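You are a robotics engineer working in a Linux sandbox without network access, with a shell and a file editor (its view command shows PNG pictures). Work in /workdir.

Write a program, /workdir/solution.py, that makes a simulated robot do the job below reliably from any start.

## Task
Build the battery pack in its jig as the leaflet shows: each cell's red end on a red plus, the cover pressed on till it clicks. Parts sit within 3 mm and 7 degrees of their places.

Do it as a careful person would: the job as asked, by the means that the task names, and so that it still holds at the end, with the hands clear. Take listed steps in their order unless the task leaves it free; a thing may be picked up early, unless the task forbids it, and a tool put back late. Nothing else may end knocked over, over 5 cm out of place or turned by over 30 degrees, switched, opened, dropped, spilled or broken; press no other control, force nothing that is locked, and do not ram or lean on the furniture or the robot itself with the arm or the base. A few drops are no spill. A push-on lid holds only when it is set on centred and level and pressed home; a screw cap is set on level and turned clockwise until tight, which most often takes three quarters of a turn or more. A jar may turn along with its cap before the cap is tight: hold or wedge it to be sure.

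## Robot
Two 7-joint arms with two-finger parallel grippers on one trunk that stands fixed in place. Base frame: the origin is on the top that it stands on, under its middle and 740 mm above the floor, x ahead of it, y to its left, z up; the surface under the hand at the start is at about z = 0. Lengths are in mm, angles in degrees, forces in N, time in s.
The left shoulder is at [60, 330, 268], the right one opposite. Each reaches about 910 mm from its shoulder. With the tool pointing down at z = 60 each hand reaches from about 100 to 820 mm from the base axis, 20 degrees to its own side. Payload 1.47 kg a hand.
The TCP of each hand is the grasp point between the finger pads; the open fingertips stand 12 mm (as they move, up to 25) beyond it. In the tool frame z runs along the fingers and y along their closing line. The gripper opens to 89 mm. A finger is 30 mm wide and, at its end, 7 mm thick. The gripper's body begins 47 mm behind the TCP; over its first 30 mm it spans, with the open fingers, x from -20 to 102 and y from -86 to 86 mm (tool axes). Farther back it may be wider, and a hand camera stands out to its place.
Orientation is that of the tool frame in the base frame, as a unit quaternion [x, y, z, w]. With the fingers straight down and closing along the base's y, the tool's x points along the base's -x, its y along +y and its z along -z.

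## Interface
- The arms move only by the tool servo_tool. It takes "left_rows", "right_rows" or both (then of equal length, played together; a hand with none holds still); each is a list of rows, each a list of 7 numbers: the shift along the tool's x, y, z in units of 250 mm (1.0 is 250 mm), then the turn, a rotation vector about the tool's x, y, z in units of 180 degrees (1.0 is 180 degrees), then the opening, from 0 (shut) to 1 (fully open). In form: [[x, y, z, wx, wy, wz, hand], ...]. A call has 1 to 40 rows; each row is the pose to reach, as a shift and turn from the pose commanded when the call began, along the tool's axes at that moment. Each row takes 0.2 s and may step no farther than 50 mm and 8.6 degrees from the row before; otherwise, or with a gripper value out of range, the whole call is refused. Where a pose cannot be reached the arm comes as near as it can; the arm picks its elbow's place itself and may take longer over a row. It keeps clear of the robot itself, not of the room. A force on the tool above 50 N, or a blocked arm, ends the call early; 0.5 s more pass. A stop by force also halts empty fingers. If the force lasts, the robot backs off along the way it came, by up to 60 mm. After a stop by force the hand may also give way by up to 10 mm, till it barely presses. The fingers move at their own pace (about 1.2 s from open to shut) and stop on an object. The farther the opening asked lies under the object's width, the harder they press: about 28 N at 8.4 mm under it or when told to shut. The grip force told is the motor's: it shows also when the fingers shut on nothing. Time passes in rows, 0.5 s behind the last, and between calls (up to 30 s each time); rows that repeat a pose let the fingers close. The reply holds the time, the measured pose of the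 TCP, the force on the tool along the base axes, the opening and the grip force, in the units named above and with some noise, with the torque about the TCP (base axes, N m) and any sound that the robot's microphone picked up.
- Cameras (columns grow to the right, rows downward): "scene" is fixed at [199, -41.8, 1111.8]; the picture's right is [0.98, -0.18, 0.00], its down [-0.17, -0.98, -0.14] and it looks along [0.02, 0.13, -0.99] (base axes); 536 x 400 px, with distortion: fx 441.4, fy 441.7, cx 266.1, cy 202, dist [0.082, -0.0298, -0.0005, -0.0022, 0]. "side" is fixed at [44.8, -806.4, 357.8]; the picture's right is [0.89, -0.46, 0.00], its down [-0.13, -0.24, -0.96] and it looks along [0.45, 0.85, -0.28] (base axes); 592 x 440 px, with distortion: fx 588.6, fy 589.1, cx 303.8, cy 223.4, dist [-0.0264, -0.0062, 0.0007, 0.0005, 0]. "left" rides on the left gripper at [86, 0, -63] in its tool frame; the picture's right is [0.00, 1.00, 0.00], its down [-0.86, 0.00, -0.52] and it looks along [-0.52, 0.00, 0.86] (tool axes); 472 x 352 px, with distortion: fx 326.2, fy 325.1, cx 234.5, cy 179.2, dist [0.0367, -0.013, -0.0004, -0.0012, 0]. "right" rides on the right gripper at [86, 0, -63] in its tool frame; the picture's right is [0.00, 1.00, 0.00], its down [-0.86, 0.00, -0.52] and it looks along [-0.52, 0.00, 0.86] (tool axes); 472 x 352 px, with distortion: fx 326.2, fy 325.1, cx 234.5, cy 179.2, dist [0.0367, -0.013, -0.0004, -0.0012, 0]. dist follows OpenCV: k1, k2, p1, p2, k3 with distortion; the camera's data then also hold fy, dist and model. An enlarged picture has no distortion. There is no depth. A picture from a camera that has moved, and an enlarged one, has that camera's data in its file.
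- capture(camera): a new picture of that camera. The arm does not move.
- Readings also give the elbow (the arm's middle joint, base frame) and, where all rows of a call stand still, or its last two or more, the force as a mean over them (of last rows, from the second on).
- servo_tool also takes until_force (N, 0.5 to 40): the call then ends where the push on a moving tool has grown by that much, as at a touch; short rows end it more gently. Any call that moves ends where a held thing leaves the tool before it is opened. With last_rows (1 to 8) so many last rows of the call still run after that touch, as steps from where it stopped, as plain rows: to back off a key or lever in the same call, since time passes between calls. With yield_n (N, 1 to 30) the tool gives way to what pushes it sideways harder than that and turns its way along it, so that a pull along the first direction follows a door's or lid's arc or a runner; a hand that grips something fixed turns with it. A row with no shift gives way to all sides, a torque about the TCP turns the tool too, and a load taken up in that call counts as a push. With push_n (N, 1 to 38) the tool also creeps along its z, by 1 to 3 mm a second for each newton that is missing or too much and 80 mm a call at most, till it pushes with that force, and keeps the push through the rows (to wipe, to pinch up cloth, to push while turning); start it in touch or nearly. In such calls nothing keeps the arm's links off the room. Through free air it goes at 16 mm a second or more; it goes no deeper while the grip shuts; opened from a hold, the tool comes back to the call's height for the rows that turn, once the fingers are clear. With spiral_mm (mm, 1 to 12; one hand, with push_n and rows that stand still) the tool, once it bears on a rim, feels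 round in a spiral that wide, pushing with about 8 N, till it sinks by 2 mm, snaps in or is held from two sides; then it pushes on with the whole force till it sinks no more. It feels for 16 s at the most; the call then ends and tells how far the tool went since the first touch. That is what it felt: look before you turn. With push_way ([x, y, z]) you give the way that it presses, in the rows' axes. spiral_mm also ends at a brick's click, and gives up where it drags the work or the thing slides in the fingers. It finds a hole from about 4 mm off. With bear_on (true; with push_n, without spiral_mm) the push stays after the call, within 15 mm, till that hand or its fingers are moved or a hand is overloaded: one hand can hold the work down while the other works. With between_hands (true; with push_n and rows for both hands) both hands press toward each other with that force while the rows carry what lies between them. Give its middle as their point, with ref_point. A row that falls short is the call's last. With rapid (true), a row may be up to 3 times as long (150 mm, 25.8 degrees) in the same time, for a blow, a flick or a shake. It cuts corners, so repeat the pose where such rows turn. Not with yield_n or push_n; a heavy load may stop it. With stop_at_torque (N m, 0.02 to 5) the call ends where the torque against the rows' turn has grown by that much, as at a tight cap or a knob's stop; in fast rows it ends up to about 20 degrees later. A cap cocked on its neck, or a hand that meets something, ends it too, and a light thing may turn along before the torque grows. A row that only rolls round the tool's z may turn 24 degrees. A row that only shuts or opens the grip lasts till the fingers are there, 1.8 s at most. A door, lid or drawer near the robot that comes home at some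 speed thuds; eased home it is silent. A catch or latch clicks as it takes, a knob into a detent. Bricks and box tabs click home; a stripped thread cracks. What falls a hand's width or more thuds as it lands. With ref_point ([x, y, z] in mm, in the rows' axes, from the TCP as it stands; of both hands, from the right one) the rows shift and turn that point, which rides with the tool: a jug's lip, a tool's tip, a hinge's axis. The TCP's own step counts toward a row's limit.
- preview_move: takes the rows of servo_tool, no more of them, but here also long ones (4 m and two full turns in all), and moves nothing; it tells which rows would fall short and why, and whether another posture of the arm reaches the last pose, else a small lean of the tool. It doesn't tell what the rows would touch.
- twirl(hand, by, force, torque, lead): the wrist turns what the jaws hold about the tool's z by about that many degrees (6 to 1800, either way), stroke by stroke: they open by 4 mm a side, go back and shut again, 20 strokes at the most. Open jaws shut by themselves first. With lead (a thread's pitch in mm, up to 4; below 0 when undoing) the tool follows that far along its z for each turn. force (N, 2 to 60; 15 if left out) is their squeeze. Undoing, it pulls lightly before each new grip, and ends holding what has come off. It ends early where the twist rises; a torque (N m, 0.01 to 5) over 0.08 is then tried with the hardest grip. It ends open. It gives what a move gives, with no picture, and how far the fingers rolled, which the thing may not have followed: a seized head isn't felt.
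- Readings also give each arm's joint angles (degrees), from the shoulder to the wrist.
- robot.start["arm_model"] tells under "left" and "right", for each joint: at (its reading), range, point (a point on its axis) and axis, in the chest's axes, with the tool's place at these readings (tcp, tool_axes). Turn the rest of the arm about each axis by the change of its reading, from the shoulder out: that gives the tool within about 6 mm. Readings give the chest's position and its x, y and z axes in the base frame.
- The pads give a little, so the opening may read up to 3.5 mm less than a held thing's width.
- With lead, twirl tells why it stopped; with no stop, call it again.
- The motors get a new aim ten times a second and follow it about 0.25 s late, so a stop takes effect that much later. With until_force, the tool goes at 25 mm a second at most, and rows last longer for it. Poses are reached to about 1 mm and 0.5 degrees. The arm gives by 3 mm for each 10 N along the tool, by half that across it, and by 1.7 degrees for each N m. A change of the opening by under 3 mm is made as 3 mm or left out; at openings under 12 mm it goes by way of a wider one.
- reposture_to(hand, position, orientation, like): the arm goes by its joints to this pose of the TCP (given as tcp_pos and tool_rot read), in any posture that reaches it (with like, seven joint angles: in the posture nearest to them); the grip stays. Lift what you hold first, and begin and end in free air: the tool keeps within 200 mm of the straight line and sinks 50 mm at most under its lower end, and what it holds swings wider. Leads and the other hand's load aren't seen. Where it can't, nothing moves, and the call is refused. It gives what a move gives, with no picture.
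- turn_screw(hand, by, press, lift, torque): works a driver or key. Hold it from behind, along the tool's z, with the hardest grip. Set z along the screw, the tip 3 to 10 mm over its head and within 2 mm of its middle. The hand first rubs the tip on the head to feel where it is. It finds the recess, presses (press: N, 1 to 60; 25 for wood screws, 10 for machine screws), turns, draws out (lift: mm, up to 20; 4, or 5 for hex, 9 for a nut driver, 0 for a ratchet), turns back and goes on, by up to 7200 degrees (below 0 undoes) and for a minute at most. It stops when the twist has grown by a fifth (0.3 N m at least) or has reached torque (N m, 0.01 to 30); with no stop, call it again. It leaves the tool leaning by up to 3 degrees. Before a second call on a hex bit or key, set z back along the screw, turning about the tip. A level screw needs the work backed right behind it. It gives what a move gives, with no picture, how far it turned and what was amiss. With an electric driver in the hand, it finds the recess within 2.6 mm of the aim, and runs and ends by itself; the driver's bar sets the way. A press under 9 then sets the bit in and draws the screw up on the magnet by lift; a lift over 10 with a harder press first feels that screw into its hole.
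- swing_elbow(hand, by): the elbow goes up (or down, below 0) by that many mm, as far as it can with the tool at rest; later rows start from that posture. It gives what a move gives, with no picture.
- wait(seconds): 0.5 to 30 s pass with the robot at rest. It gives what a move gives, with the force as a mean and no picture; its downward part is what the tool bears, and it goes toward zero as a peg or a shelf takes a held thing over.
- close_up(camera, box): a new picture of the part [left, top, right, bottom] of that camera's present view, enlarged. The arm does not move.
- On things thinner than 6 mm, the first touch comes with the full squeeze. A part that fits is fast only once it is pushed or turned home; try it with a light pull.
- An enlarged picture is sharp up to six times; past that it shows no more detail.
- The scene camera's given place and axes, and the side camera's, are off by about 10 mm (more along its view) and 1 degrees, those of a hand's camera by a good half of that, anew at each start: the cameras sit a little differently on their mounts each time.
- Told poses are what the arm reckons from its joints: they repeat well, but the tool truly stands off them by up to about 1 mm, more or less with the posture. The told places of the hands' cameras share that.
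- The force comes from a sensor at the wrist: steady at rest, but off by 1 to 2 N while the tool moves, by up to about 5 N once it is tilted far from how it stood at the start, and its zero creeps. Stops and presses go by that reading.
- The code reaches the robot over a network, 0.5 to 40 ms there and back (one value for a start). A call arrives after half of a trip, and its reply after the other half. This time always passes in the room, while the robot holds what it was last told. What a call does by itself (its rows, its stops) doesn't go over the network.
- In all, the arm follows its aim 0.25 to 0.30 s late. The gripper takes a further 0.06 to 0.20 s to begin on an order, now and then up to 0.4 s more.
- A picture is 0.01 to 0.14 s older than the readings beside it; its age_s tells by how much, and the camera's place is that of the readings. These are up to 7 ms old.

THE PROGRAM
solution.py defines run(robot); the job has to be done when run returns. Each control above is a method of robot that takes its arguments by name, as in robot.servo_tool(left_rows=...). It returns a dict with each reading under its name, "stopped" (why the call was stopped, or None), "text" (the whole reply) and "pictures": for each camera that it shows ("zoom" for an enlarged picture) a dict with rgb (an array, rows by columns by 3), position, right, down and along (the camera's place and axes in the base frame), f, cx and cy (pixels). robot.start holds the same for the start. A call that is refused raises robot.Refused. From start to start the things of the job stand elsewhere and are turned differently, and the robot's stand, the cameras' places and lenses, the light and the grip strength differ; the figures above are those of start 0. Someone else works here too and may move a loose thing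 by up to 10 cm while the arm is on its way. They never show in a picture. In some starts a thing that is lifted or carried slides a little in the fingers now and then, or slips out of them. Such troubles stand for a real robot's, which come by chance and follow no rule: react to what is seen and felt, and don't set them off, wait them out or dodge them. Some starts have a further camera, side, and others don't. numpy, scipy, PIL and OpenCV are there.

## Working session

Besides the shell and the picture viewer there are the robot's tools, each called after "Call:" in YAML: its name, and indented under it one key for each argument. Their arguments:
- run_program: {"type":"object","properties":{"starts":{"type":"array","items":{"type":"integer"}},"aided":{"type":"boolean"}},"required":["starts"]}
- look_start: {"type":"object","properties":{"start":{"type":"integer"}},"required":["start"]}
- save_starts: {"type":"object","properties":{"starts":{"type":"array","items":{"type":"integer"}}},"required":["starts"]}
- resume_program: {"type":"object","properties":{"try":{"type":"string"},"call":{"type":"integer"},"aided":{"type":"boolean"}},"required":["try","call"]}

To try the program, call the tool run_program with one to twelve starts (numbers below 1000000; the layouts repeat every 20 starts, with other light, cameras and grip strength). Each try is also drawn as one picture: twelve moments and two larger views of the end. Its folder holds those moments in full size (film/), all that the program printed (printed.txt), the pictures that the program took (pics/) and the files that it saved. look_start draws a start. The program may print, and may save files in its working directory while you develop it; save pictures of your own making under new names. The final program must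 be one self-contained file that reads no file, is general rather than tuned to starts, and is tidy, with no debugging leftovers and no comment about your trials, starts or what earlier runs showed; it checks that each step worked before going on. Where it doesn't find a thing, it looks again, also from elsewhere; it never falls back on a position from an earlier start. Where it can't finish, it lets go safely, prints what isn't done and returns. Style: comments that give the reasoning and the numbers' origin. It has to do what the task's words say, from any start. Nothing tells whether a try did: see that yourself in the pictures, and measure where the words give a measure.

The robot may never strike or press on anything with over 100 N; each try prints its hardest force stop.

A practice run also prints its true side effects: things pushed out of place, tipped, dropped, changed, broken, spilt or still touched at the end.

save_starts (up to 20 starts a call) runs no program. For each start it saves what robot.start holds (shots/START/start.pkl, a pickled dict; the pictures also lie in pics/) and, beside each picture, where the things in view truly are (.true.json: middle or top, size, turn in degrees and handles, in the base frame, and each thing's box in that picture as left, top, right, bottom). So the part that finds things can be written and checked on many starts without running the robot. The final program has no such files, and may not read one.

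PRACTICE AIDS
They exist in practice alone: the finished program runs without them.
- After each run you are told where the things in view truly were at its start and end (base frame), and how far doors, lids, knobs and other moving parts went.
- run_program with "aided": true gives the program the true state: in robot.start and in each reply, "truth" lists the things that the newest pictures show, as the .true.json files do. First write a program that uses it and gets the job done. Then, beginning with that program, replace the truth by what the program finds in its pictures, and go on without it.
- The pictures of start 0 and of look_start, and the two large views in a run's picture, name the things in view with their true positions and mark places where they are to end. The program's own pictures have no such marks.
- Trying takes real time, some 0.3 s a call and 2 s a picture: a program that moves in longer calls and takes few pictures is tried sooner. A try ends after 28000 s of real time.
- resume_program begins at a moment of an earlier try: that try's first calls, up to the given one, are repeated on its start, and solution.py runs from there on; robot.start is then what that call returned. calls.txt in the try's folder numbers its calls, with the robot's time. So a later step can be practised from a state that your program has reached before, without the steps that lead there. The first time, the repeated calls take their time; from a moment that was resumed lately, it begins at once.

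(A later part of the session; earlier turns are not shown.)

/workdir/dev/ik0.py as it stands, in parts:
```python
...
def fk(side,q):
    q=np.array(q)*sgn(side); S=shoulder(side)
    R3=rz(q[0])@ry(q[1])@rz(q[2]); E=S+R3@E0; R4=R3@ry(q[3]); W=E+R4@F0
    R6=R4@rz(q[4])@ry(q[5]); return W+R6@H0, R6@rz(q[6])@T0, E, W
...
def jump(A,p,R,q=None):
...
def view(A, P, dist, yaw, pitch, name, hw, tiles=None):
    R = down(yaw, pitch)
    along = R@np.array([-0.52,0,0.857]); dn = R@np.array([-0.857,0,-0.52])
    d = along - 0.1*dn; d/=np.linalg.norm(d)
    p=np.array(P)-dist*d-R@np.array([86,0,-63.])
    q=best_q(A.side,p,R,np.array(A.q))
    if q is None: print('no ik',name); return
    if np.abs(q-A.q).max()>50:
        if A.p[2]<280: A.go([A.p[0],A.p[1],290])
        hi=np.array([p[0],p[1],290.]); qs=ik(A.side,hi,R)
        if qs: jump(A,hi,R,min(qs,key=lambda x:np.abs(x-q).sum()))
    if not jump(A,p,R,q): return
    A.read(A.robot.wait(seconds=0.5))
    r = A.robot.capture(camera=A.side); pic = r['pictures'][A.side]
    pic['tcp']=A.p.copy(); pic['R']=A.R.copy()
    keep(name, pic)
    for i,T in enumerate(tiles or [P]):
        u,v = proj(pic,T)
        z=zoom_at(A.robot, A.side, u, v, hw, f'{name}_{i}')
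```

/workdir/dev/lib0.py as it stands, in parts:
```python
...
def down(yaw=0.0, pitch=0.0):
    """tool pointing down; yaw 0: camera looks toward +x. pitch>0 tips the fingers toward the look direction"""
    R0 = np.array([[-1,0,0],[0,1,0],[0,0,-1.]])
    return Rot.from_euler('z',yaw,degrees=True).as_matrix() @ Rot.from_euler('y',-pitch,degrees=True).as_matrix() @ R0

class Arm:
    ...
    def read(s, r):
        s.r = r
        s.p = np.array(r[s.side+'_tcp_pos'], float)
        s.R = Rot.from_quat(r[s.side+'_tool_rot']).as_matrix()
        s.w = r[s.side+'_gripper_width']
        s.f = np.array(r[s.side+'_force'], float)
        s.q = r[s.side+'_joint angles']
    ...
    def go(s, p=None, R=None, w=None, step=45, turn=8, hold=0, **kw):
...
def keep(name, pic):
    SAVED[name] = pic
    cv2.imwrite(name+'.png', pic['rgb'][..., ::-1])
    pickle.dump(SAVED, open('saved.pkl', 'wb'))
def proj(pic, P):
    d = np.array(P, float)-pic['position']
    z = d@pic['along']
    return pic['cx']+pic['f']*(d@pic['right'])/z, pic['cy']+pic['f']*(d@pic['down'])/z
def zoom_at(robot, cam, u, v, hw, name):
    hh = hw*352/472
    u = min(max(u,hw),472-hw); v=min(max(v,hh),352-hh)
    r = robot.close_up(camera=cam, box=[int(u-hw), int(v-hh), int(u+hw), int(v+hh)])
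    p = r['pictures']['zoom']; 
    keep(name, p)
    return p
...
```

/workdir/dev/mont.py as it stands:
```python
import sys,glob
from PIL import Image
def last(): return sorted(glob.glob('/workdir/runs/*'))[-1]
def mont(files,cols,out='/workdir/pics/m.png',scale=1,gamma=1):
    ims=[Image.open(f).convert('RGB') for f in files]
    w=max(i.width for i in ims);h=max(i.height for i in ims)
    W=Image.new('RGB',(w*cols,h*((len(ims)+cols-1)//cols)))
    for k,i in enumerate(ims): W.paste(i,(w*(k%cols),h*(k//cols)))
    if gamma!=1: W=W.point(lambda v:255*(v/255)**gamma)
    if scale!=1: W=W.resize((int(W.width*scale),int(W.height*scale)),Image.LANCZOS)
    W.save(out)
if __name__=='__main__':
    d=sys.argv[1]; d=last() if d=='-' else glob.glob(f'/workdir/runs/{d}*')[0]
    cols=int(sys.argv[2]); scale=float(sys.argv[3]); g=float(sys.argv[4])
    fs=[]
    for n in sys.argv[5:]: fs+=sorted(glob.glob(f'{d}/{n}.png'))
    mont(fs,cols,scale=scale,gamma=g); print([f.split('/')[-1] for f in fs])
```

Call:
run_program:
  starts: [3]

```text
start 3: the program ran to its end; ended at 93 s after 104 calls; force stops 0; side effects: none; picture: runs/005_start3/film.png
truly, at the start (base frame, mm): battery cell middle [292.0, 216.0, 15.0], turned -81.0 degrees; battery cell middle [298.0, 184.0, 15.0], turned -81.0 degrees; battery cell middle [303.0, 151.0, 15.0], turned -81.0 degrees; battery cell middle [308.0, 118.0, 15.0], turned -81.0 degrees; battery cell middle [313.0, 86.0, 15.0], turned -81.0 degrees; contact strip middle [392.0, 130.0, 20.0], turned -81.0 degrees; contact strip middle [432.0, 136.0, 20.0], turned -81.0 degrees; circuit board middle [433.0, -169.0, 7.0], turned -97.0 degrees; release button middle [175.0, -184.0, 23.0], turned 78.0 degrees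; battery cover middle [232.0, -395.0, 21.0], turned 76.0 degrees; battery lower shell middle [308.0, -76.0, 22.0], turned -81.0 degrees; battery leaflet middle [608.0, 34.0, 133.0], turned -84.0 degrees
truly, at the end (base frame, mm): battery cell middle [292.0, 216.0, 15.0], turned -81.0 degrees; battery cell middle [298.0, 184.0, 15.0], turned -81.0 degrees; battery cell middle [303.0, 151.0, 15.0], turned -81.0 degrees; battery cell middle [308.0, 118.0, 15.0], turned -81.0 degrees; battery cell middle [313.0, 86.0, 15.0], turned -81.0 degrees; contact strip middle [392.0, 130.0, 20.0], turned -81.0 degrees; contact strip middle [432.0, 136.0, 20.0], turned -81.0 degrees; circuit board middle [433.0, -169.0, 7.0], turned -97.0 degrees; release button middle [175.0, -184.0, 23.0], turned 78.0 degrees; battery cover middle [232.0, -395.0, 21.0], turned 76.0 degrees; battery lower shell middle [308.0, -76.0, 22.0], turned -81.0 degrees; battery leaflet middle [608.0, 34.0, 133.0], turned -84.0 degrees
 -0.5] want [ -20.   18.   42.   88.    0.  100. -150.] got [ -17.   18.   39.   88.    1.  100. -150.] dt 6.9 None
right jump [ 482.3 -175.    91.5] err [ 0.4  0.3 -0.2] want [ -17.   29.   37.  108.   -6.   72. -150.] got [ -17.   29.   37.  108.   -6.   72. -150.] dt 1.4 None
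right jump [ 415.5 -166.9  103.2] err [ 0.2 -0.2 -0.9] want [  -9.  -11.   37.  154.   -5.   22. -140.] got [  -9.  -11.   38.  154.   -6.   22. -139.] dt 1.9 None
right to [ 416.1 -166.8  290. ] at [ 415.6 -167.1  289.8] f [ 0.1 -0.1  0.4] w 88.8 q [1.0, -29.6, 23.7, 136.2, 4.5, 58.1, -151.7] None
right jump [ 184.6 -178.4  290. ] err [ 0.1  0.6 -0.1] want [ -47.   40.  124.  127.  161.  -88. -120.] got [ -44.   43.  124.  127.  159.  -89. -116.] dt 4.2 None
right jump [ 184.6 -178.4  113.6] err [ 0.7  0.4 -0.3] want [ -34.   37.   97.  144.  148.  -60. -120.] got [ -33.   40.   98.  144.  146.  -61. -117.] dt 1.4 None
right to [ 185.3 -178.   290. ] at [ 185.2 -178.5  290. ] f [ 0.2  0.1 -0.2] w 88.8 q [-44.9, 41.9, 124.3, 127.0, 159.4, -88.4, -117.9] None
refused [ 163. -180.  290.] [-56.  43. 145. 136. 156. -83. -60.] it found no way there; nothing moved
right jump [ 163.1 -179.7  113.4] err [ 0.4  0.5 -0.6] want [-56.  31. 129. 157. 148. -49. -60.] got [-52.  33. 127. 157. 145. -50. -56.] dt 2.0 None
right to [ 163.5 -179.1  290. ] at [ 163.1 -179.1  289.5] f [0.2 0.  0.1] w 88.8 q [-73.4, 35.7, 151.2, 134.4, 163.4, -78.4, -74.1] None
right jump [ 196. -386.  290.] err [-0.1 -0.3 -0.1] want [-143.   63.  167.  149.  154.  -79. -135.] got [-136.   65.  166.  150.  152.  -82. -128.] dt 2.0 None
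refused [ 196. -386.  170.] [-152.   65.  164.  170.  151.  -60. -135.] it found no way there; nothing moved
right jump [ 268.9 -404.2  290. ] err [-0.1  0.4 -0.4] want [-109.   39.  123.  125.  154.  -89. -140.] got [-109.   39.  123.  125.  154.  -88. -140.] dt 1.7 None
right jump [ 268.9 -404.2  170.1] err [ 0.2  0.3 -0.8] want [-105.   36.  109.  138.  148.  -69. -140.] got [-103.   40.  109.  139.  145.  -71. -136.] dt 1.1 None
right to [ 269.3 -403.9  290. ] at [ 269.2 -404.1  289.4] f [0.1 0.1 0. ] w 88.8 q [-107.4, 41.4, 123.0, 125.2, 152.6, -89.3, -137.5] None
right jump [ 251. -362.  290.] err [ 0.1  0.  -0.3] want [-118.   33.  142.  133.  155.  -85.  155.] got [-117.   34.  141.  133.  155.  -85.  156.] dt 6.5 None
right jump [ 251.  -362.   170.1] err [-0.   0.2 -0.7] want [-118.   25.  134.  147.  153.  -62.  155.] got [-116.   26.  132.  147.  152.  -63.  157.] dt 1.4 None
```

```bash
cd /workdir; head -24 runs/005_start3/printed.txt | cut -c1-170; python3 dev/mont.py - 3 1.2 0.8 s99_0 s9_0 s9_1 k9_0 k9_1 k99_0 b0_0 b0_1 b1_1
```

```text
left jump [330. 420. 560.] err [  60.5 -174.8 -157.5] want [  89.  -44.  -36.   72.  -39.  139. -150.] got [  50.  -30.  -22.  114.  -15.   92. -155.] dt 1.3 stopped (lef
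right jump [356.8 -68.3 290. ] err [ 0.2 -0.5  0.6] want [ -32.    7.   71.  103.    6.   97. -150.] got [ -29.    6.   67.  103.    6.   97. -151.] dt 3.6 None
right jump [356.8 -68.3 128.5] err [-0.1  0.6 -0.1] want [ -11.   16.   49.  120.    0.   71. -150.] got [ -11.   16.   49.  120.    0.   72. -150.] dt 1.3 None
right jump [287.6 -79.2 137.6] err [-0.2 -0.5  0.3] want [  16.  -28.   37.  158.   16.   39. -150.] got [  18.  -27.   35.  158.   14.   39. -148.] dt 1.8 None
right to [287.4 -79.4 290. ] at [287.4 -80.  290. ] f [0.1 0.1 0. ] w 88.8 q [19.3, -38.5, 25.7, 139.3, 11.1, 68.0, -151.3] None
right jump [306.4 -65.7 290. ] err [ 0.2  0.3 -0.3] want [ 13. -24.  31. 126.   8.  78. -60.] got [ 14. -24.  30. 126.   8.  77. -60.] dt 2.6 None
right jump [306.4 -65.7 139. ] err [-0.1  0.3  0.2] want [ 12. -14.  36. 144.   5.  50. -55.] got [ 14. -13.  35. 144.   4.  50. -54.] dt 1.3 None
right to [306.3 -65.7 290. ] at [306.1 -65.6 290.2] f [-0.3  0.2  0.3] w 88.8 q [15.5, -23.6, 28.6, 126.3, 6.7, 77.3, -58.8] None
right jump [318.3 -74.4 290. ] err [0.2 0.4 0.2] want [ 13. -21.  25. 125.  11.  79.  25.] got [ 12. -21.  26. 125.  12.  79.  25.] dt 2.4 None
right jump [318.3 -74.4 139. ] err [-0.3 -0.1 -0.5] want [  8. -12.  35. 142.  12.  52.  25.] got [  8. -12.  34. 142.  12.  52.  26.] dt 1.3 None
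right to [317.9 -74.5 290. ] at [317.3 -74.6 289.8] f [-0.2  0.1  0.1] w 88.8 q [9.3, -22.3, 28.6, 125.1, 12.8, 79.3, 23.8] None
right jump [309.6 -86.3 290. ] err [ 0.2 -0.1  0.3] want [ 13. -30.  23. 133.  17.  74. 110.] got [ 14. -30.  22. 133.  16.  74. 110.] dt 2.5 None
right jump [309.6 -86.3 139. ] err [-0.1  0.3  0. ] want [ 17. -20.  26. 151.  18.  45. 110.] got [ 16. -20.  26. 151.  19.  45. 109.] dt 1.4 None
right to [309.9 -86.1 290. ] at [309.9 -85.9 290.8] f [0.  0.2 0.4] w 88.8 q [14.9, -30.1, 21.6, 133.1, 15.7, 73.5, 110.8] None
refused [408. 158. 290.] [ 53.  35.   7.  57. -10.  96. 140.] it found no way there; nothing moved
refused [408. 158. 116.] [ 49.  38.  11.  82. -14.  69. 145.] it found no way there; nothing moved
refused [395. 130. 290.] [  22.   12.   41.   98.  -22.   65. -120.] it found no way there; nothing moved
right jump [394.6 130.2 118.2] err [-0.3  0.6  0.6] want [  34.   22.   25.  112.  -31.   41. -110.] got [  33.   22.   26.  112.  -32.   41. -110.] dt 5.2 None
right jump [282.6 147.8 130.6] err [ 1.2 -0.4 -1.6] want [  39.   16.   30.  117.  -23.   46. -105.] got [  37.   17.   33.  117.  -25.   46. -104.] dt 1.9 None
right to [283.7 147.4 290. ] at [284.  147.8 289.6] f [-0.3  0.4  0.1] w 88.8 q [34.0, 6.4, 36.3, 102.0, -13.5, 68.4, -114.6] None
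refused [300. 171. 290.] [ 61.  24.   8.  74.  -8.  91. 150.] it found no way there; nothing moved
right jump [299.8 170.9 130.7] err [ 0.1  0.1 -0.7] want [ 67.  28.  -1.  94.  -6.  66. 150.] got [ 66.  28.   0.  93.  -6.  67. 150.] dt 6.0 None
right to [300.  171.2 290. ] at [300.1 171.5 182.9] f [-0.6  0.2  0.2] w 88.8 q [66.5, 25.4, 0.1, 89.3, -5.6, 73.8, 149.5] None
right jump [ 482.3 -175.   290. ] err [ 0.1  0.7 -0.5] want [ -20.   18.   42.   88.    0.  100. -150.] got [ -17.   18.   39.   88.    1.  100. -150.] dt 6.9 None
['s9_0.png', 's9_1.png', 'k9_0.png', 'k9_1.png', 'k99_0.png', 'b0_0.png', 'b0_1.png', 'b1_1.png']
```

View /workdir/pics/m.png

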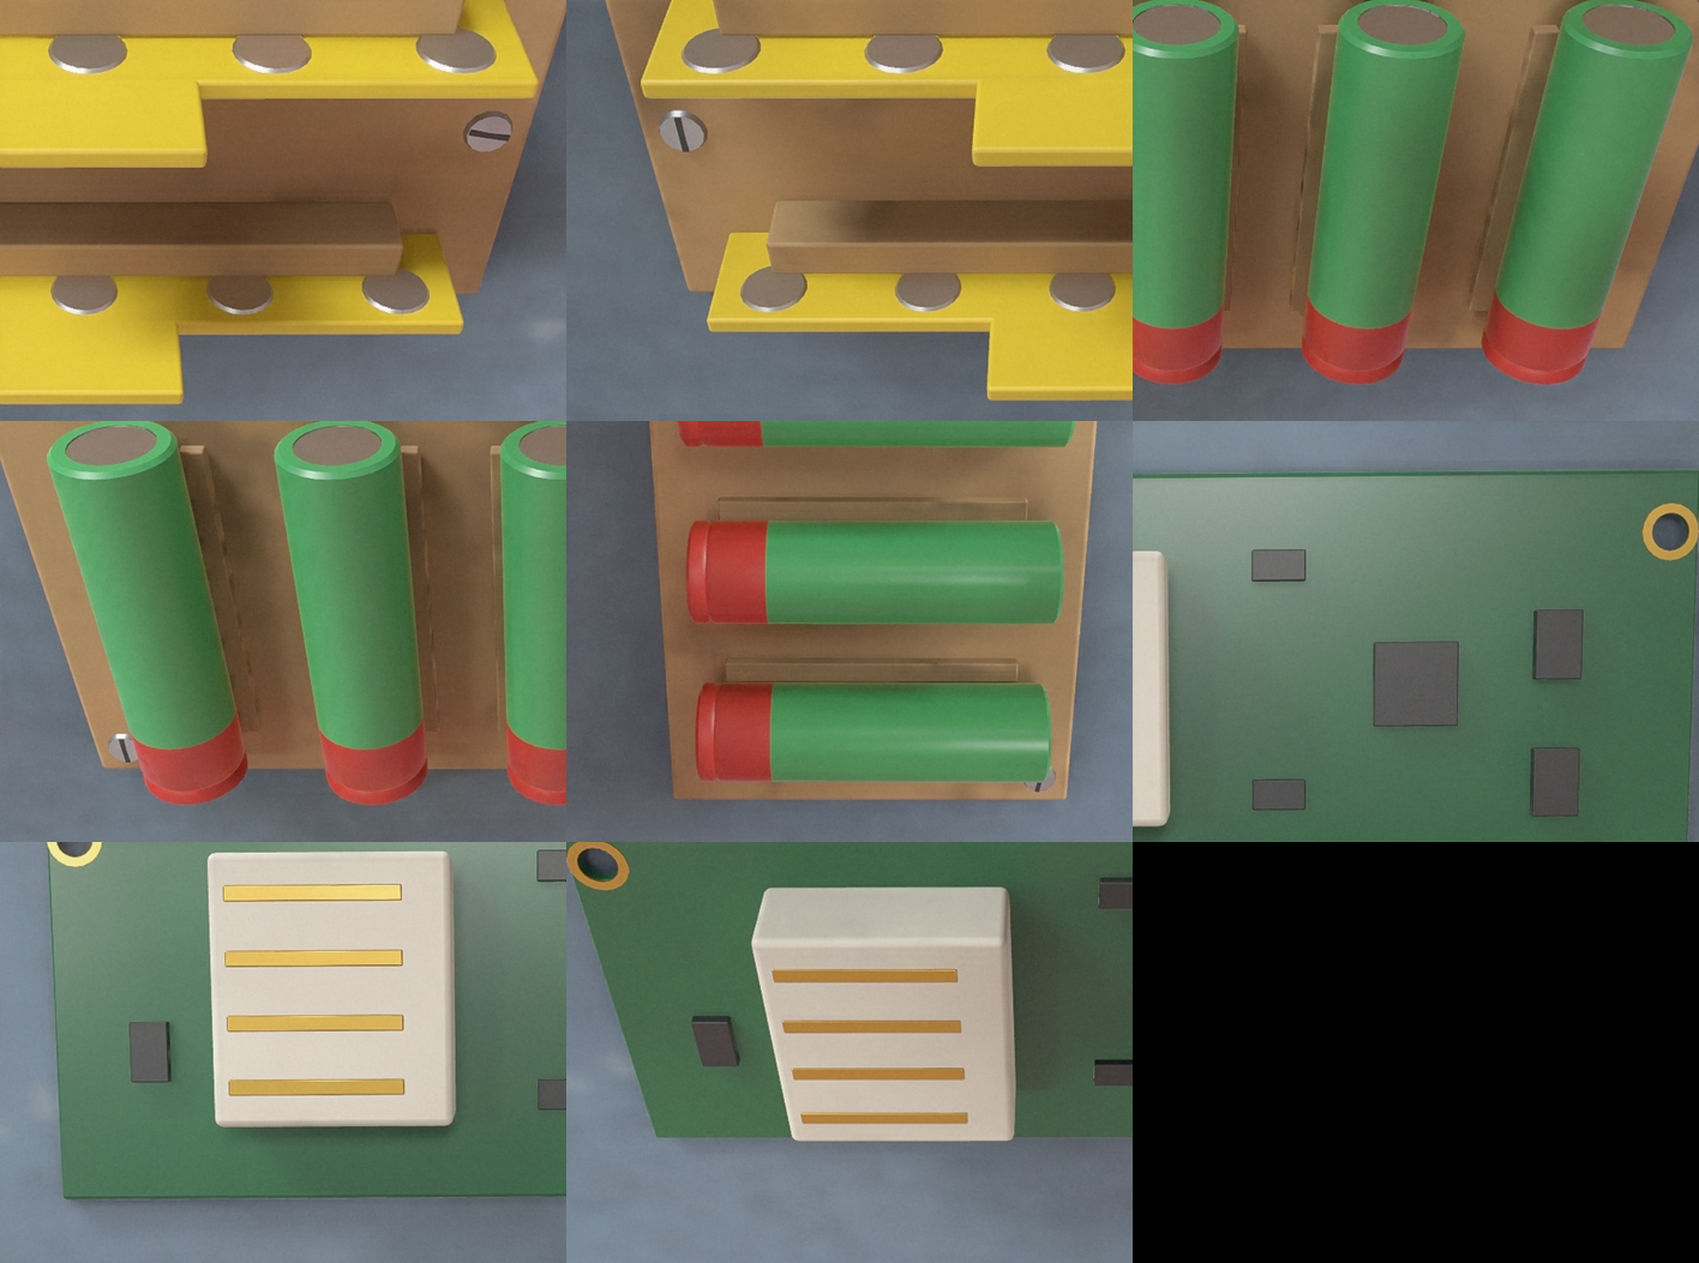

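```bash
cd /workdir; head -1 runs/005_start3/printed.txt; python3 dev/mont.py - 3 1.1 0.7 u0_0 u1_0 v1 v1_0 v1_1 v2 v2_0 v2_1 s9
```

```text
left jump [330. 420. 560.] err [  60.5 -174.8 -157.5] want [  89.  -44.  -36.   72.  -39.  139. -150.] got [  50.  -30.  -22.  114.  -15.   92. -155.] dt 1.3 stopped (left hand): the arm was blocked (forearm on something outside); the commanded pose is now the measured one
['u0_0.png', 'u1_0.png', 'v1.png', 'v1_0.png', 'v1_1.png', 'v2.png', 'v2_0.png', 'v2_1.png', 's9.png']
```

View /workdir/pics/m.png

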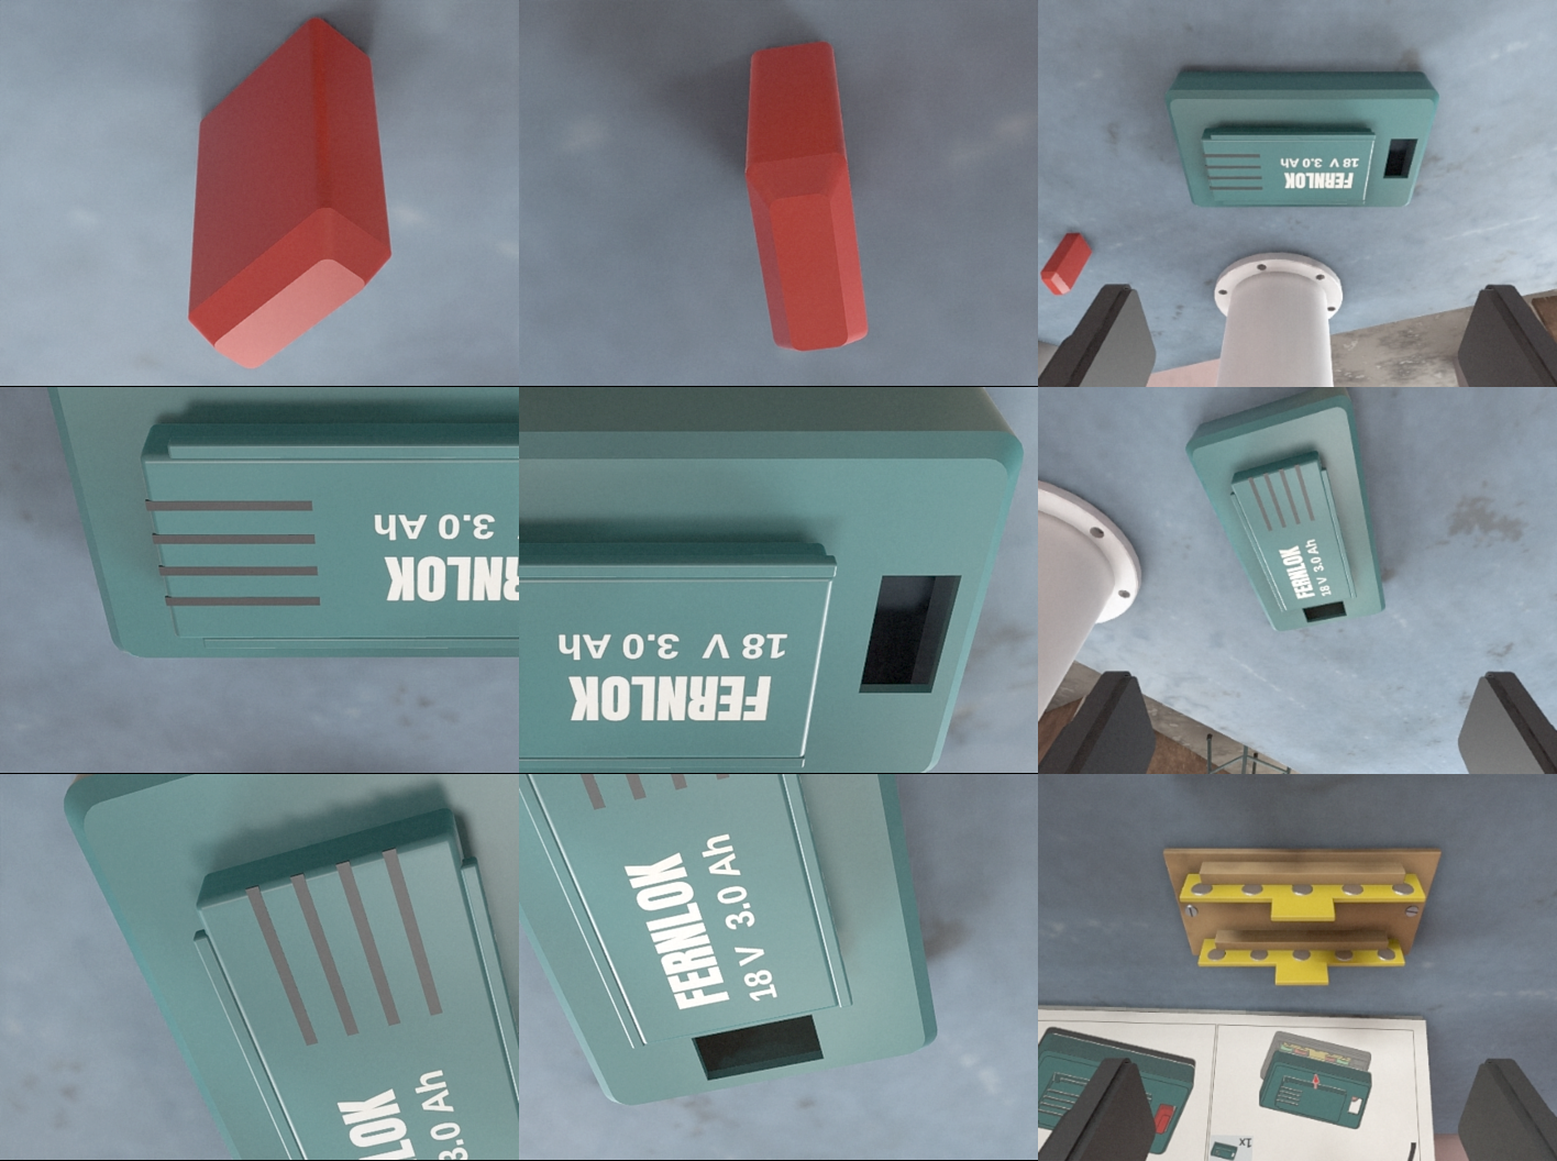

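```bash
cd /workdir; python3 -c "
import sys; sys.path.insert(0,'dev')
from mont import mont
mont([f'shots/{k}/pics/000_side.png' for k in (3,1,7,12,16,19)],3,out='pics/m1.png',scale=0.9)"
```

```text
(no output)
```

View /workdir/pics/m1.png

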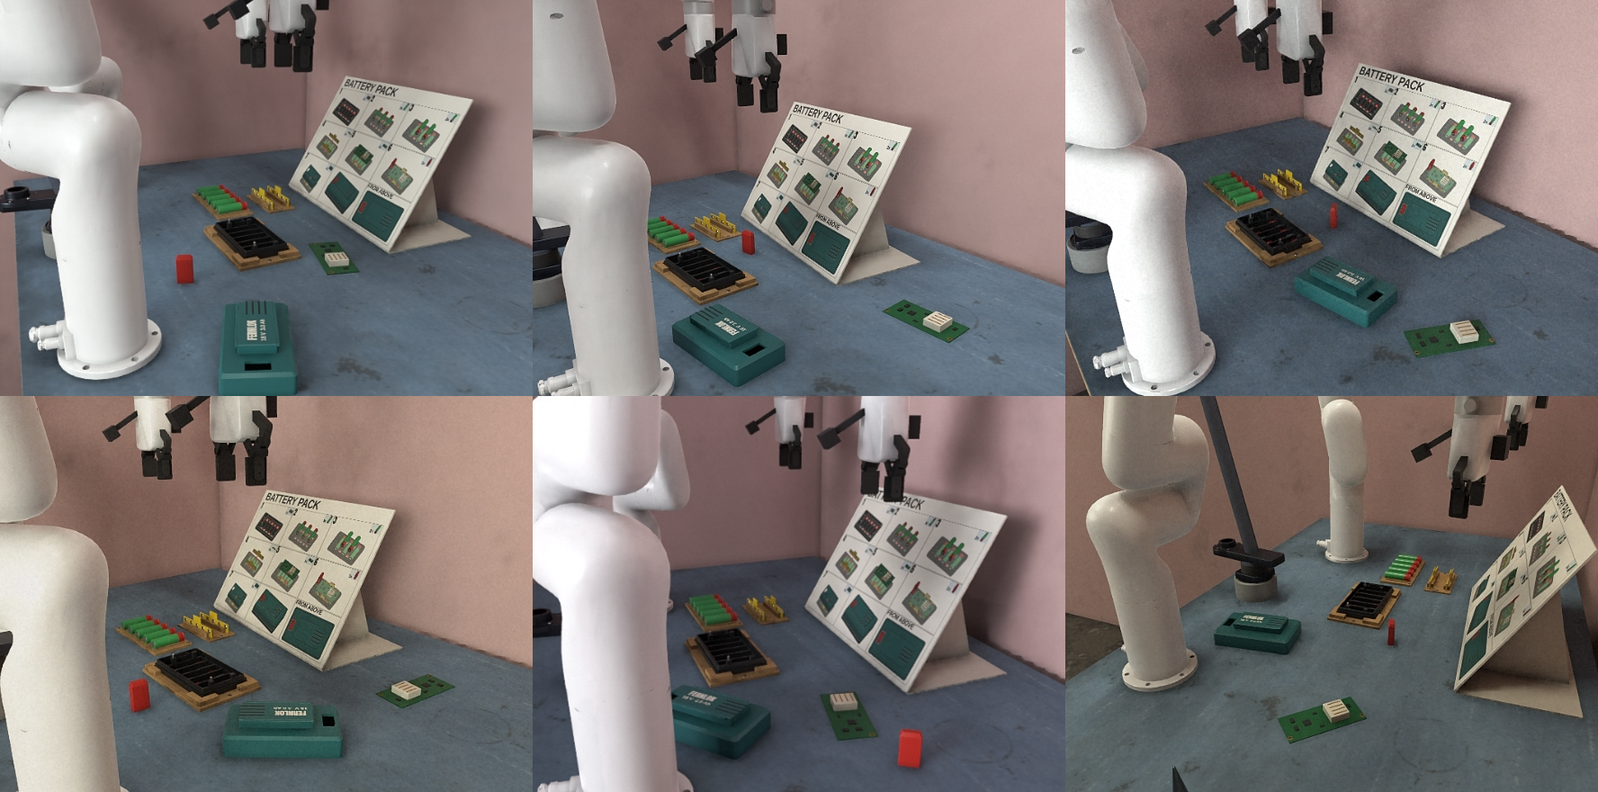

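```bash
cd /workdir; cat > dev/util.py <<'EOF'
import numpy as np, cv2, pickle, math, glob, json
np.set_printoptions(precision=2,suppress=True,linewidth=150)
def axes(p): return np.array([p['right'],p['down'],p['along']],float)
def Kof(p): return np.array([[p['f'],0,p['cx']],[0,p.get('fy',p['f']),p['cy']],[0,0,1.]])
def project(p,P):
    X=(np.asarray(P,float).reshape(-1,3)-p['position'])@axes(p).T
    x=X[:,:2]/np.maximum(X[:,2:],1e-3)
    if 'dist' in p:
        k1,k2,p1,p2,k3=p['dist']; r2=np.minimum((x**2).sum(1),2); g=1+k1*r2+k2*r2*r2
        x=np.c_[x[:,0]*g+2*p1*x[:,0]*x[:,1]+p2*(r2+2*x[:,0]**2), x[:,1]*g+p1*(r2+2*x[:,1]**2)+2*p2*x[:,0]*x[:,1]]
    return x*[p['f'],p.get('fy',p['f'])]+[p['cx'],p['cy']]
def ray(p,uv):
    x=cv2.undistortPoints(np.asarray(uv,float).reshape(-1,1,2),Kof(p),np.asarray(p.get('dist',np.zeros(5)),float)).reshape(-1,2)
    return np.c_[x,np.ones(len(x))]@axes(p)
def onz(p,uv,z):
    d=ray(p,uv); return p['position']+d*((z-p['position'][2])/d[:,2:])
def ortho(p,o,yaw,xr,yr,z,res):
    a=math.radians(yaw); ex=np.array([math.cos(a),math.sin(a),0]); ey=np.array([-math.sin(a),math.cos(a),0])
    xs=np.arange(xr[0],xr[1],res); ys=np.arange(yr[1],yr[0],-res); X,Y=np.meshgrid(xs,ys)
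    P=np.array([o[0],o[1],z])+X[...,None]*ex+Y[...,None]*ey
    uv=project(p,P).reshape(*X.shape,2).astype(np.float32)
    return cv2.remap(p['rgb'],uv[...,0],uv[...,1],cv2.INTER_CUBIC)
def save(n,im): cv2.imwrite('/workdir/pics/'+n+'.png',np.ascontiguousarray(im[...,::-1]))
def start(k): return pickle.load(open(f'/workdir/shots/{k}/start.pkl','rb'))
def truth(k):
    seen={}
    for f in glob.glob(f'/workdir/shots/{k}/pics/*.true.json'):
        for t in json.load(open(f))['things']: seen[(t['name'],tuple(t['centre']))]=t
    return list(seen.values())
EOF
cat > /tmp/a.py <<'EOF'
import sys; sys.path.insert(0,'/workdir/dev')
from util import *
ims=[]
for k in (0,1,6,7,13,15,16,19):
    d=start(k); p=d['pictures']['scene']
    im=ortho(p,(0,0),-90,(-1000,1000),(-500,1000),0,4.5).copy()
    for v in range(-1000,1001,200):
        u=int((v+1000)/4.5); cv2.line(im,(u,0),(u,999),(255,255,0),1); cv2.putText(im,str(-v),(u+1,330),0,0.3,(255,255,255))
    for v in range(-400,1001,200):
        u=int((1000-v)/4.5); cv2.line(im,(0,u),(999,u),(255,255,0),1); cv2.putText(im,str(v),(0,u-1),0,0.3,(255,255,255))
    cv2.putText(im,str(k),(30,20),0,0.7,(255,255,255),2)
    ims.append(im)
save('m',np.vstack([np.hstack(ims[:4]),np.hstack(ims[4:])]))
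p=start(0)['pictures']['left']; print(onz(p,[(415,228),(443,0),(0,277)],0))
EOF
python3 /tmp/a.py
```

```text
[[612.11 773.32   0.  ]
 [319.49 715.97   0.  ]
 [716.4  131.27   0.  ]]
```

View /workdir/pics/m.png

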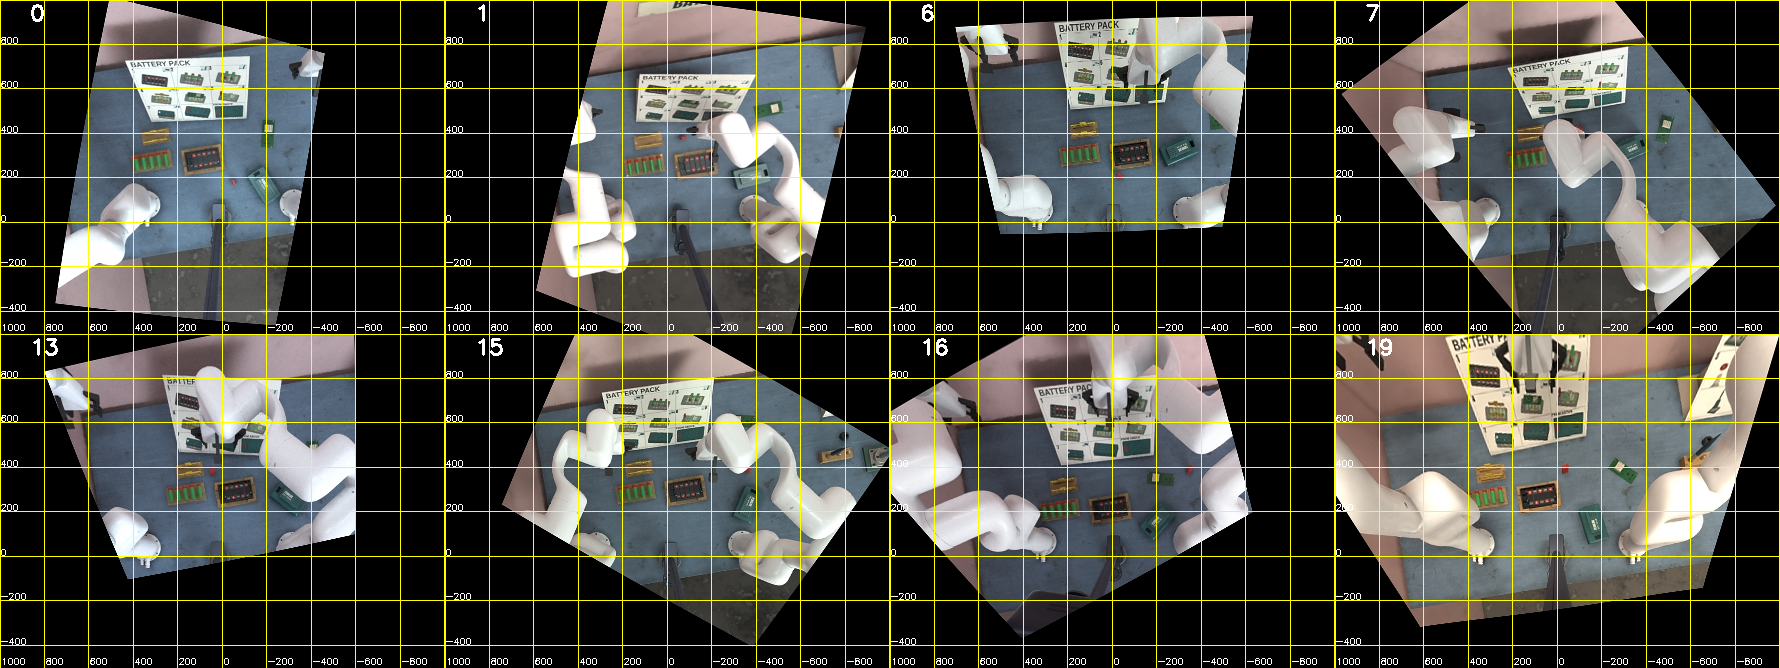

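```bash
cd /workdir; cat > dev/cal0.py <<'EOF'
import sys; sys.path.insert(0,'/workdir/dev')
from util import *
from scipy.spatial.transform import Rotation as Rot
from scipy.optimize import least_squares
S=pickle.load(open('/workdir/runs/005_start3/saved.pkl','rb'))
def fixed(p,x):
    A=axes(p); q=dict(p); q['position']=p['position']+x[:3]@A
    B=Rot.from_rotvec(x[3:6],degrees=True).as_matrix().T@A; q['right'],q['down'],q['along']=B; return q
def T(x,y,z,yaw):
    M=np.eye(4); M[:3,:3]=Rot.from_euler('z',yaw,degrees=True).as_matrix(); M[:3,3]=x,y,z; return M
def ap(M,P): return np.asarray(P,float)@M[:3,:3].T+M[:3,3]
if __name__=='__main__':
  obs=[]
  def grid(g): return np.array([[g[0]+g[1]*(i-2),s*g[2],g[3]] for i in range(5) for s in (-1,1)])
  J=T(308,-76,0,-81)
  for n,p in S.items():
    if not any(n.startswith(v+'_') for v in ('top','front','d279','back','d99')): continue
    im=p['rgb'].astype(np.float32); w=im.min(2)
    m=(w>0.6*np.percentile(w,99.7)).astype(np.uint8)
    k,lab,st,c=cv2.connectedComponentsWithStats(m)
    for i in range(1,k):
        x,y,ww,hh,a=st[i]
        if x<2 or y<2 or x+ww>m.shape[1]-2 or y+hh>m.shape[0]-2: continue
        cnt=np.argwhere(lab==i)[:,::-1]; P=ap(np.linalg.inv(J),onz(p,cnt,8.5))
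        r=cv2.minAreaRect(P[:,:2].astype(np.float32)); cc=P.mean(0)
        dd=np.linalg.norm(grid([6.5,21,25,8])[:,:2]-cc[:2],axis=1); j=dd.argmin()
        ext=np.ptp(P[:,:2],axis=0)
        plus=(j//2+j%2)%2==1
        if dd[j]<9 and 10<ext[0]<12.5 and (10<ext[1]<12.5 if plus else 1.8<ext[1]<3.2):
            obs.append((n,j,project(p,ap(J,cc))[0],ext))
  print(len(obs),np.mean([o[3] for o in obs if o[3][1]>5],0),np.mean([o[3] for o in obs if o[3][1]<5],0))
  def res(x):
    G=ap(T(x[6],x[7],0,x[8]),grid([0,*x[9:12]]))
    return np.concatenate([project(fixed(S[n],x),G[j])[0]-uv for n,j,uv,_ in obs])
  r=least_squares(res,[0]*6+[309,-82,-81,21,25,8],loss='soft_l1')
  print(r.x); e=r.fun.reshape(-1,2)
  for v in ('top','front','d279','back','d99'):
    i=[k for k,o in enumerate(obs) if o[0].startswith(v)]; print(v,len(i),e[i].mean(0),e[i].std(0))
  np.save('/workdir/dev/cal5.npy',r.x)
  print(np.sqrt(np.diag(np.linalg.inv(r.jac.T@r.jac))))
EOF
python3 dev/cal0.py
cat dev/lib0.py dev/ik0.py > /tmp/t.py; cat >> /tmp/t.py <<'EOF'
np.set_printoptions(precision=0,suppress=True,linewidth=150)
ex=np.array([math.cos(math.radians(-81)),math.sin(math.radians(-81)),0])
for q in ([35.1,-30.2,-24.6,127.5,-12.2,80.6,-164.5],[50,-30,-22,114,-15,92,-155],[39.0, -26.0, -18.6, 127.5, -8.2, 77.5, -156.0]):
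    p,R,E,W=fk('left',q); print(E,W,635+(E-[308,-76,0])@ex)
EOF
python3 /tmp/t.py
```

```text
49 [11.55 11.47] [11.53  2.32]
[  -2.16   15.96 -136.13    0.07   -0.71    0.76  310.04  -91.79  -82.03   38.89   42.05    2.2 ]
top 10 [-0.16 -0.03] [0.2  0.24]
front 16 [ 0.13 -0.02] [0.36 0.32]
d279 5 [0.17 0.5 ] [0.16 0.89]
back 9 [-0.1  -0.02] [0.13 0.16]
d99 9 [-0.03 -0.16] [0.13 0.65]
[ 2.01  7.71 69.12  0.22  0.32  0.44  0.41  3.15  0.51  8.01  8.65  4.28]
[-14. 409. 545.] [328. 331. 564.] 105.65194784783398
[  8. 423. 546.] [307. 267. 646.] 95.63304742831065
[  5. 396. 553.] [331. 263. 554.] 121.78135025006225
```

```bash
cd /workdir; cat > dev/e5.py <<'EOF'
def shot(A,name,tiles,hw):
    A.read(A.robot.wait(seconds=0.5))
    r = A.robot.capture(camera=A.side); pic = r['pictures'][A.side]
    pic['tcp']=A.p.copy(); pic['R']=A.R.copy(); keep(name,pic)
    for i,T in enumerate(tiles):
        u,v = proj(pic,T); zoom_at(A.robot, A.side, u, v, hw, f'{name}_{i}')
def run(robot):
    L, Rr = Arm(robot,'left'), Arm(robot,'right')
    q=np.array([25,-5,0,55,0,130,-160.]); p,R,_,_=fk('left',q); jump(L,p,R,q)
    keep('scene',robot.capture(camera='scene')['pictures']['scene'])
    a=math.radians(-81); ex=np.array([math.cos(a),math.sin(a),0]); ey=np.array([-math.sin(a),math.cos(a),0])
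    c=np.array([308,-76,8.]); t2=[c+6*ex-25*ex,c+6*ex+25*ex]
    Rr.go((350,-76,250),down(9))
    for i,(dx,dy,z) in enumerate([(0,60,200),(70,60,200),(-70,20,200),(0,20,110)]):
        Rr.go(c+dx*ex+dy*ey+[0,0,z],down(9)); shot(Rr,f'c{i}',t2,70 if z>150 else 90)
    s=np.array([412,133,20.])
    Rr.go((330,60,150),down(9))
    Rr.go(s+[40,0,110],down(9,-20)); shot(Rr,'st',[s+30*ex,s-30*ex],80)
    Rr.go(s+[0,0,100],down(-81,0)); shot(Rr,'se',[s-35*ex,s+35*ex],80)
    Rr.go(s-110*ey+[0,0,100],down(-171,10)); 
    Rr.go(s+[0,0,100],down(-171,5)); shot(Rr,'sb',[s],120)
    side=robot.start['pictures']['side']
    P=np.array([420,-330,120.]); d=P-side['position']; yaw=math.degrees(math.atan2(d[1],d[0]))
    print('side',side['position'],yaw)
    Rr.go((380,-100,200),down(-171)); Rr.go(P,down(yaw-180))
    def sz(name):
        pic=robot.capture(camera='side')['pictures']['side']; u,v=proj(pic,P+[0,0,10])
        z=robot.close_up(camera='side',box=[int(u-90),int(v-67),int(u+90),int(v+67)])['pictures']['zoom']; z['tcp']=Rr.p.copy(); z['R']=Rr.R.copy(); z['w']=Rr.w; keep(name,z)
    for w in (89,55,18,0):
        Rr.go(w=w,hold=8); sz(f'f{w}'); keep(f'h{w}',robot.capture(camera='right')['pictures']['right'])
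    Rr.go(R=down(yaw-90),w=18,hold=6); sz('fs')
    Rr.go((420,-330,40),down(0))
    for w in (0,12,18,30,45,55,65,75,89):
        Rr.go((420,-330,32),down(0),w=w,hold=6)
        r=Rr.go((420,-330,5),step=3,until_force=2)
        print('TOUCH',w,Rr.w,Rr.p,Rr.f)
        Rr.go((420,-330,32),down(0))
    print(r['text'])
EOF
cat dev/lib0.py dev/ik0.py dev/e5.py > solution.py
```

```text
(no output)
```

Call:
run_program:
  starts: [3]

```text
start 3: the program ran to its end; ended at 89 s after 88 calls; force stops 0; side effects: none; picture: runs/006_start3/film.png
truly, at the start (base frame, mm): battery cell middle [292.0, 216.0, 15.0], turned -81.0 degrees; battery cell middle [298.0, 184.0, 15.0], turned -81.0 degrees; battery cell middle [303.0, 151.0, 15.0], turned -81.0 degrees; battery cell middle [308.0, 118.0, 15.0], turned -81.0 degrees; battery cell middle [313.0, 86.0, 15.0], turned -81.0 degrees; contact strip middle [392.0, 130.0, 20.0], turned -81.0 degrees; contact strip middle [432.0, 136.0, 20.0], turned -81.0 degrees; circuit board middle [433.0, -169.0, 7.0], turned -97.0 degrees; release button middle [175.0, -184.0, 23.0], turned 78.0 degrees; battery cover middle [232.0, -395.0, 21.0], turned 76.0 degrees; battery lower shell middle [308.0, -76.0, 22.0], turned -81.0 degrees; battery leaflet middle [608.0, 34.0, 133.0], turned -84.0 degrees
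truly, at the end (base frame, mm): battery cell middle [292.0, 216.0, 15.0], turned -81.0 degrees; battery cell middle [298.0, 184.0, 15.0], turned -81.0 degrees; battery cell middle [303.0, 151.0, 15.0], turned -81.0 degrees; battery cell middle [308.0, 118.0, 15.0], turned -81.0 degrees; battery cell middle [313.0, 86.0, 15.0], turned -81.0 degrees; contact strip middle [392.0, 130.0, 20.0], turned -81.0 degrees; contact strip middle [432.0, 136.0, 20.0], turned -81.0 degrees; circuit board middle [433.0, -169.0, 7.0], turned -97.0 degrees; release button middle [175.0, -184.0, 23.0], turned 78.0 degrees; battery cover middle [232.0, -395.0, 21.0], turned 76.0 degrees; battery lower shell middle [308.0, -76.0, 22.0], turned -81.0 degrees; battery leaflet middle [608.0, 34.0, 133.0], turned -84.0 degrees
topped in row 6 (right hand): the force on the tool changed by as much as was asked; the commanded pose now lies on the row's line, as far along as the tool got
TOUCH 65 64.8 [ 420.3 -329.6   20.5] [0.4 0.4 0.4]
right to [ 420. -330.   32.] at [ 419.4 -330.9   32. ] f [0.  0.1 0. ] w 64.8 q [90.1, -53.6, -95.0, 145.6, -70.7, 57.8, -131.7] None
right to [ 420. -330.   32.] at [ 419.5 -331.    32. ] f [0.1 0.1 0. ] w 74.9 q [90.1, -53.6, -95.0, 145.6, -70.7, 57.8, -131.7] None
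right to [ 420. -330.    5.] at [ 419.9 -331.2   17.6] f [0.  0.2 1.5] w 75.1 q [92.2, -53.8, -98.4, 145.3, -73.2, 56.4, -130.5] stopped in row 7 (right hand): the force on the tool changed by as much as was asked; the commanded pose now lies on the row's line, as far along as the tool got
TOUCH 75 75.1 [ 419.9 -331.2   17.6] [0.  0.2 1.5]
right to [ 420. -330.   32.] at [ 419.8 -329.2   31.8] f [-0.1  0.3  0.1] w 74.9 q [90.6, -53.1, -95.0, 145.7, -70.9, 57.5, -131.0] None
right to [ 420. -330.   32.] at [ 419.9 -329.2   31.7] f [-0.2  0.4  0.3] w 88.8 q [90.6, -53.1, -95.1, 145.7, -70.9, 57.5, -131.0] None
right to [ 420. -330.    5.] at [ 420.  -329.4   12.5] f [0.3 0.3 0.6] w 88.8 q [93.3, -53.6, -99.6, 145.3, -74.2, 55.6, -129.5] stopped in row 9 (right hand): the force on the tool changed by as much as was asked; the commanded pose now lies on the row's line, as far along as the tool got
TOUCH 89 88.8 [ 420.  -329.4   12.5] [0.3 0.3 0.6]
right to [ 420. -330.   32.] at [ 419.1 -330.3   31.5] f [-0.3 -0.1  0.2] w 88.8 q [90.5, -52.9, -95.2, 145.6, -70.4, 57.4, -131.5] None
time: 88.7
left_tcp_pos: [345.8, 196.8, 597.0]
left_tool_rot: [0.045, 0.999, 0.0, 0.001]
left_force: [0.2, 0.2, 0.6]
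left_moment: [-0.03, 0.04, -0.01]
left_gripper_width: 88.8
left_gripper_force: 0.0
left_joint angles: [27.9, -5.1, -2.4, 55.2, -0.4, 129.8, -159.9]
left_elbow: [84.0, 319.9, 564.9]
right_tcp_pos: [420.0, -329.4, 12.5]
right_tool_rot: [-0.001, 1.0, -0.001, 0.002]
right_force: [0.3, 0.3, 0.6]
right_moment: [-0.03, 0.02, -0.01]
right_gripper_width: 88.8
right_gripper_force: 0.7
right_joint angles: [93.3, -53.6, -99.6, 145.3, -74.2, 55.6, -129.5]
right_elbow: [126.0, -568.1, 435.0]
right joints allow a turn about the tool's z of: [340.0, -40.0]
chest position: [-0.2, 0.2, 267.9]
chest axes: [[1.0, 0.0, 0.0], [0.0, 1.0, 0.0], [0.0, 0.0, 1.0]]
stopped in row 9 (right hand): the force on the tool changed by as much as was asked; the commanded pose now lies on the row's line, as far along as the tool got
```

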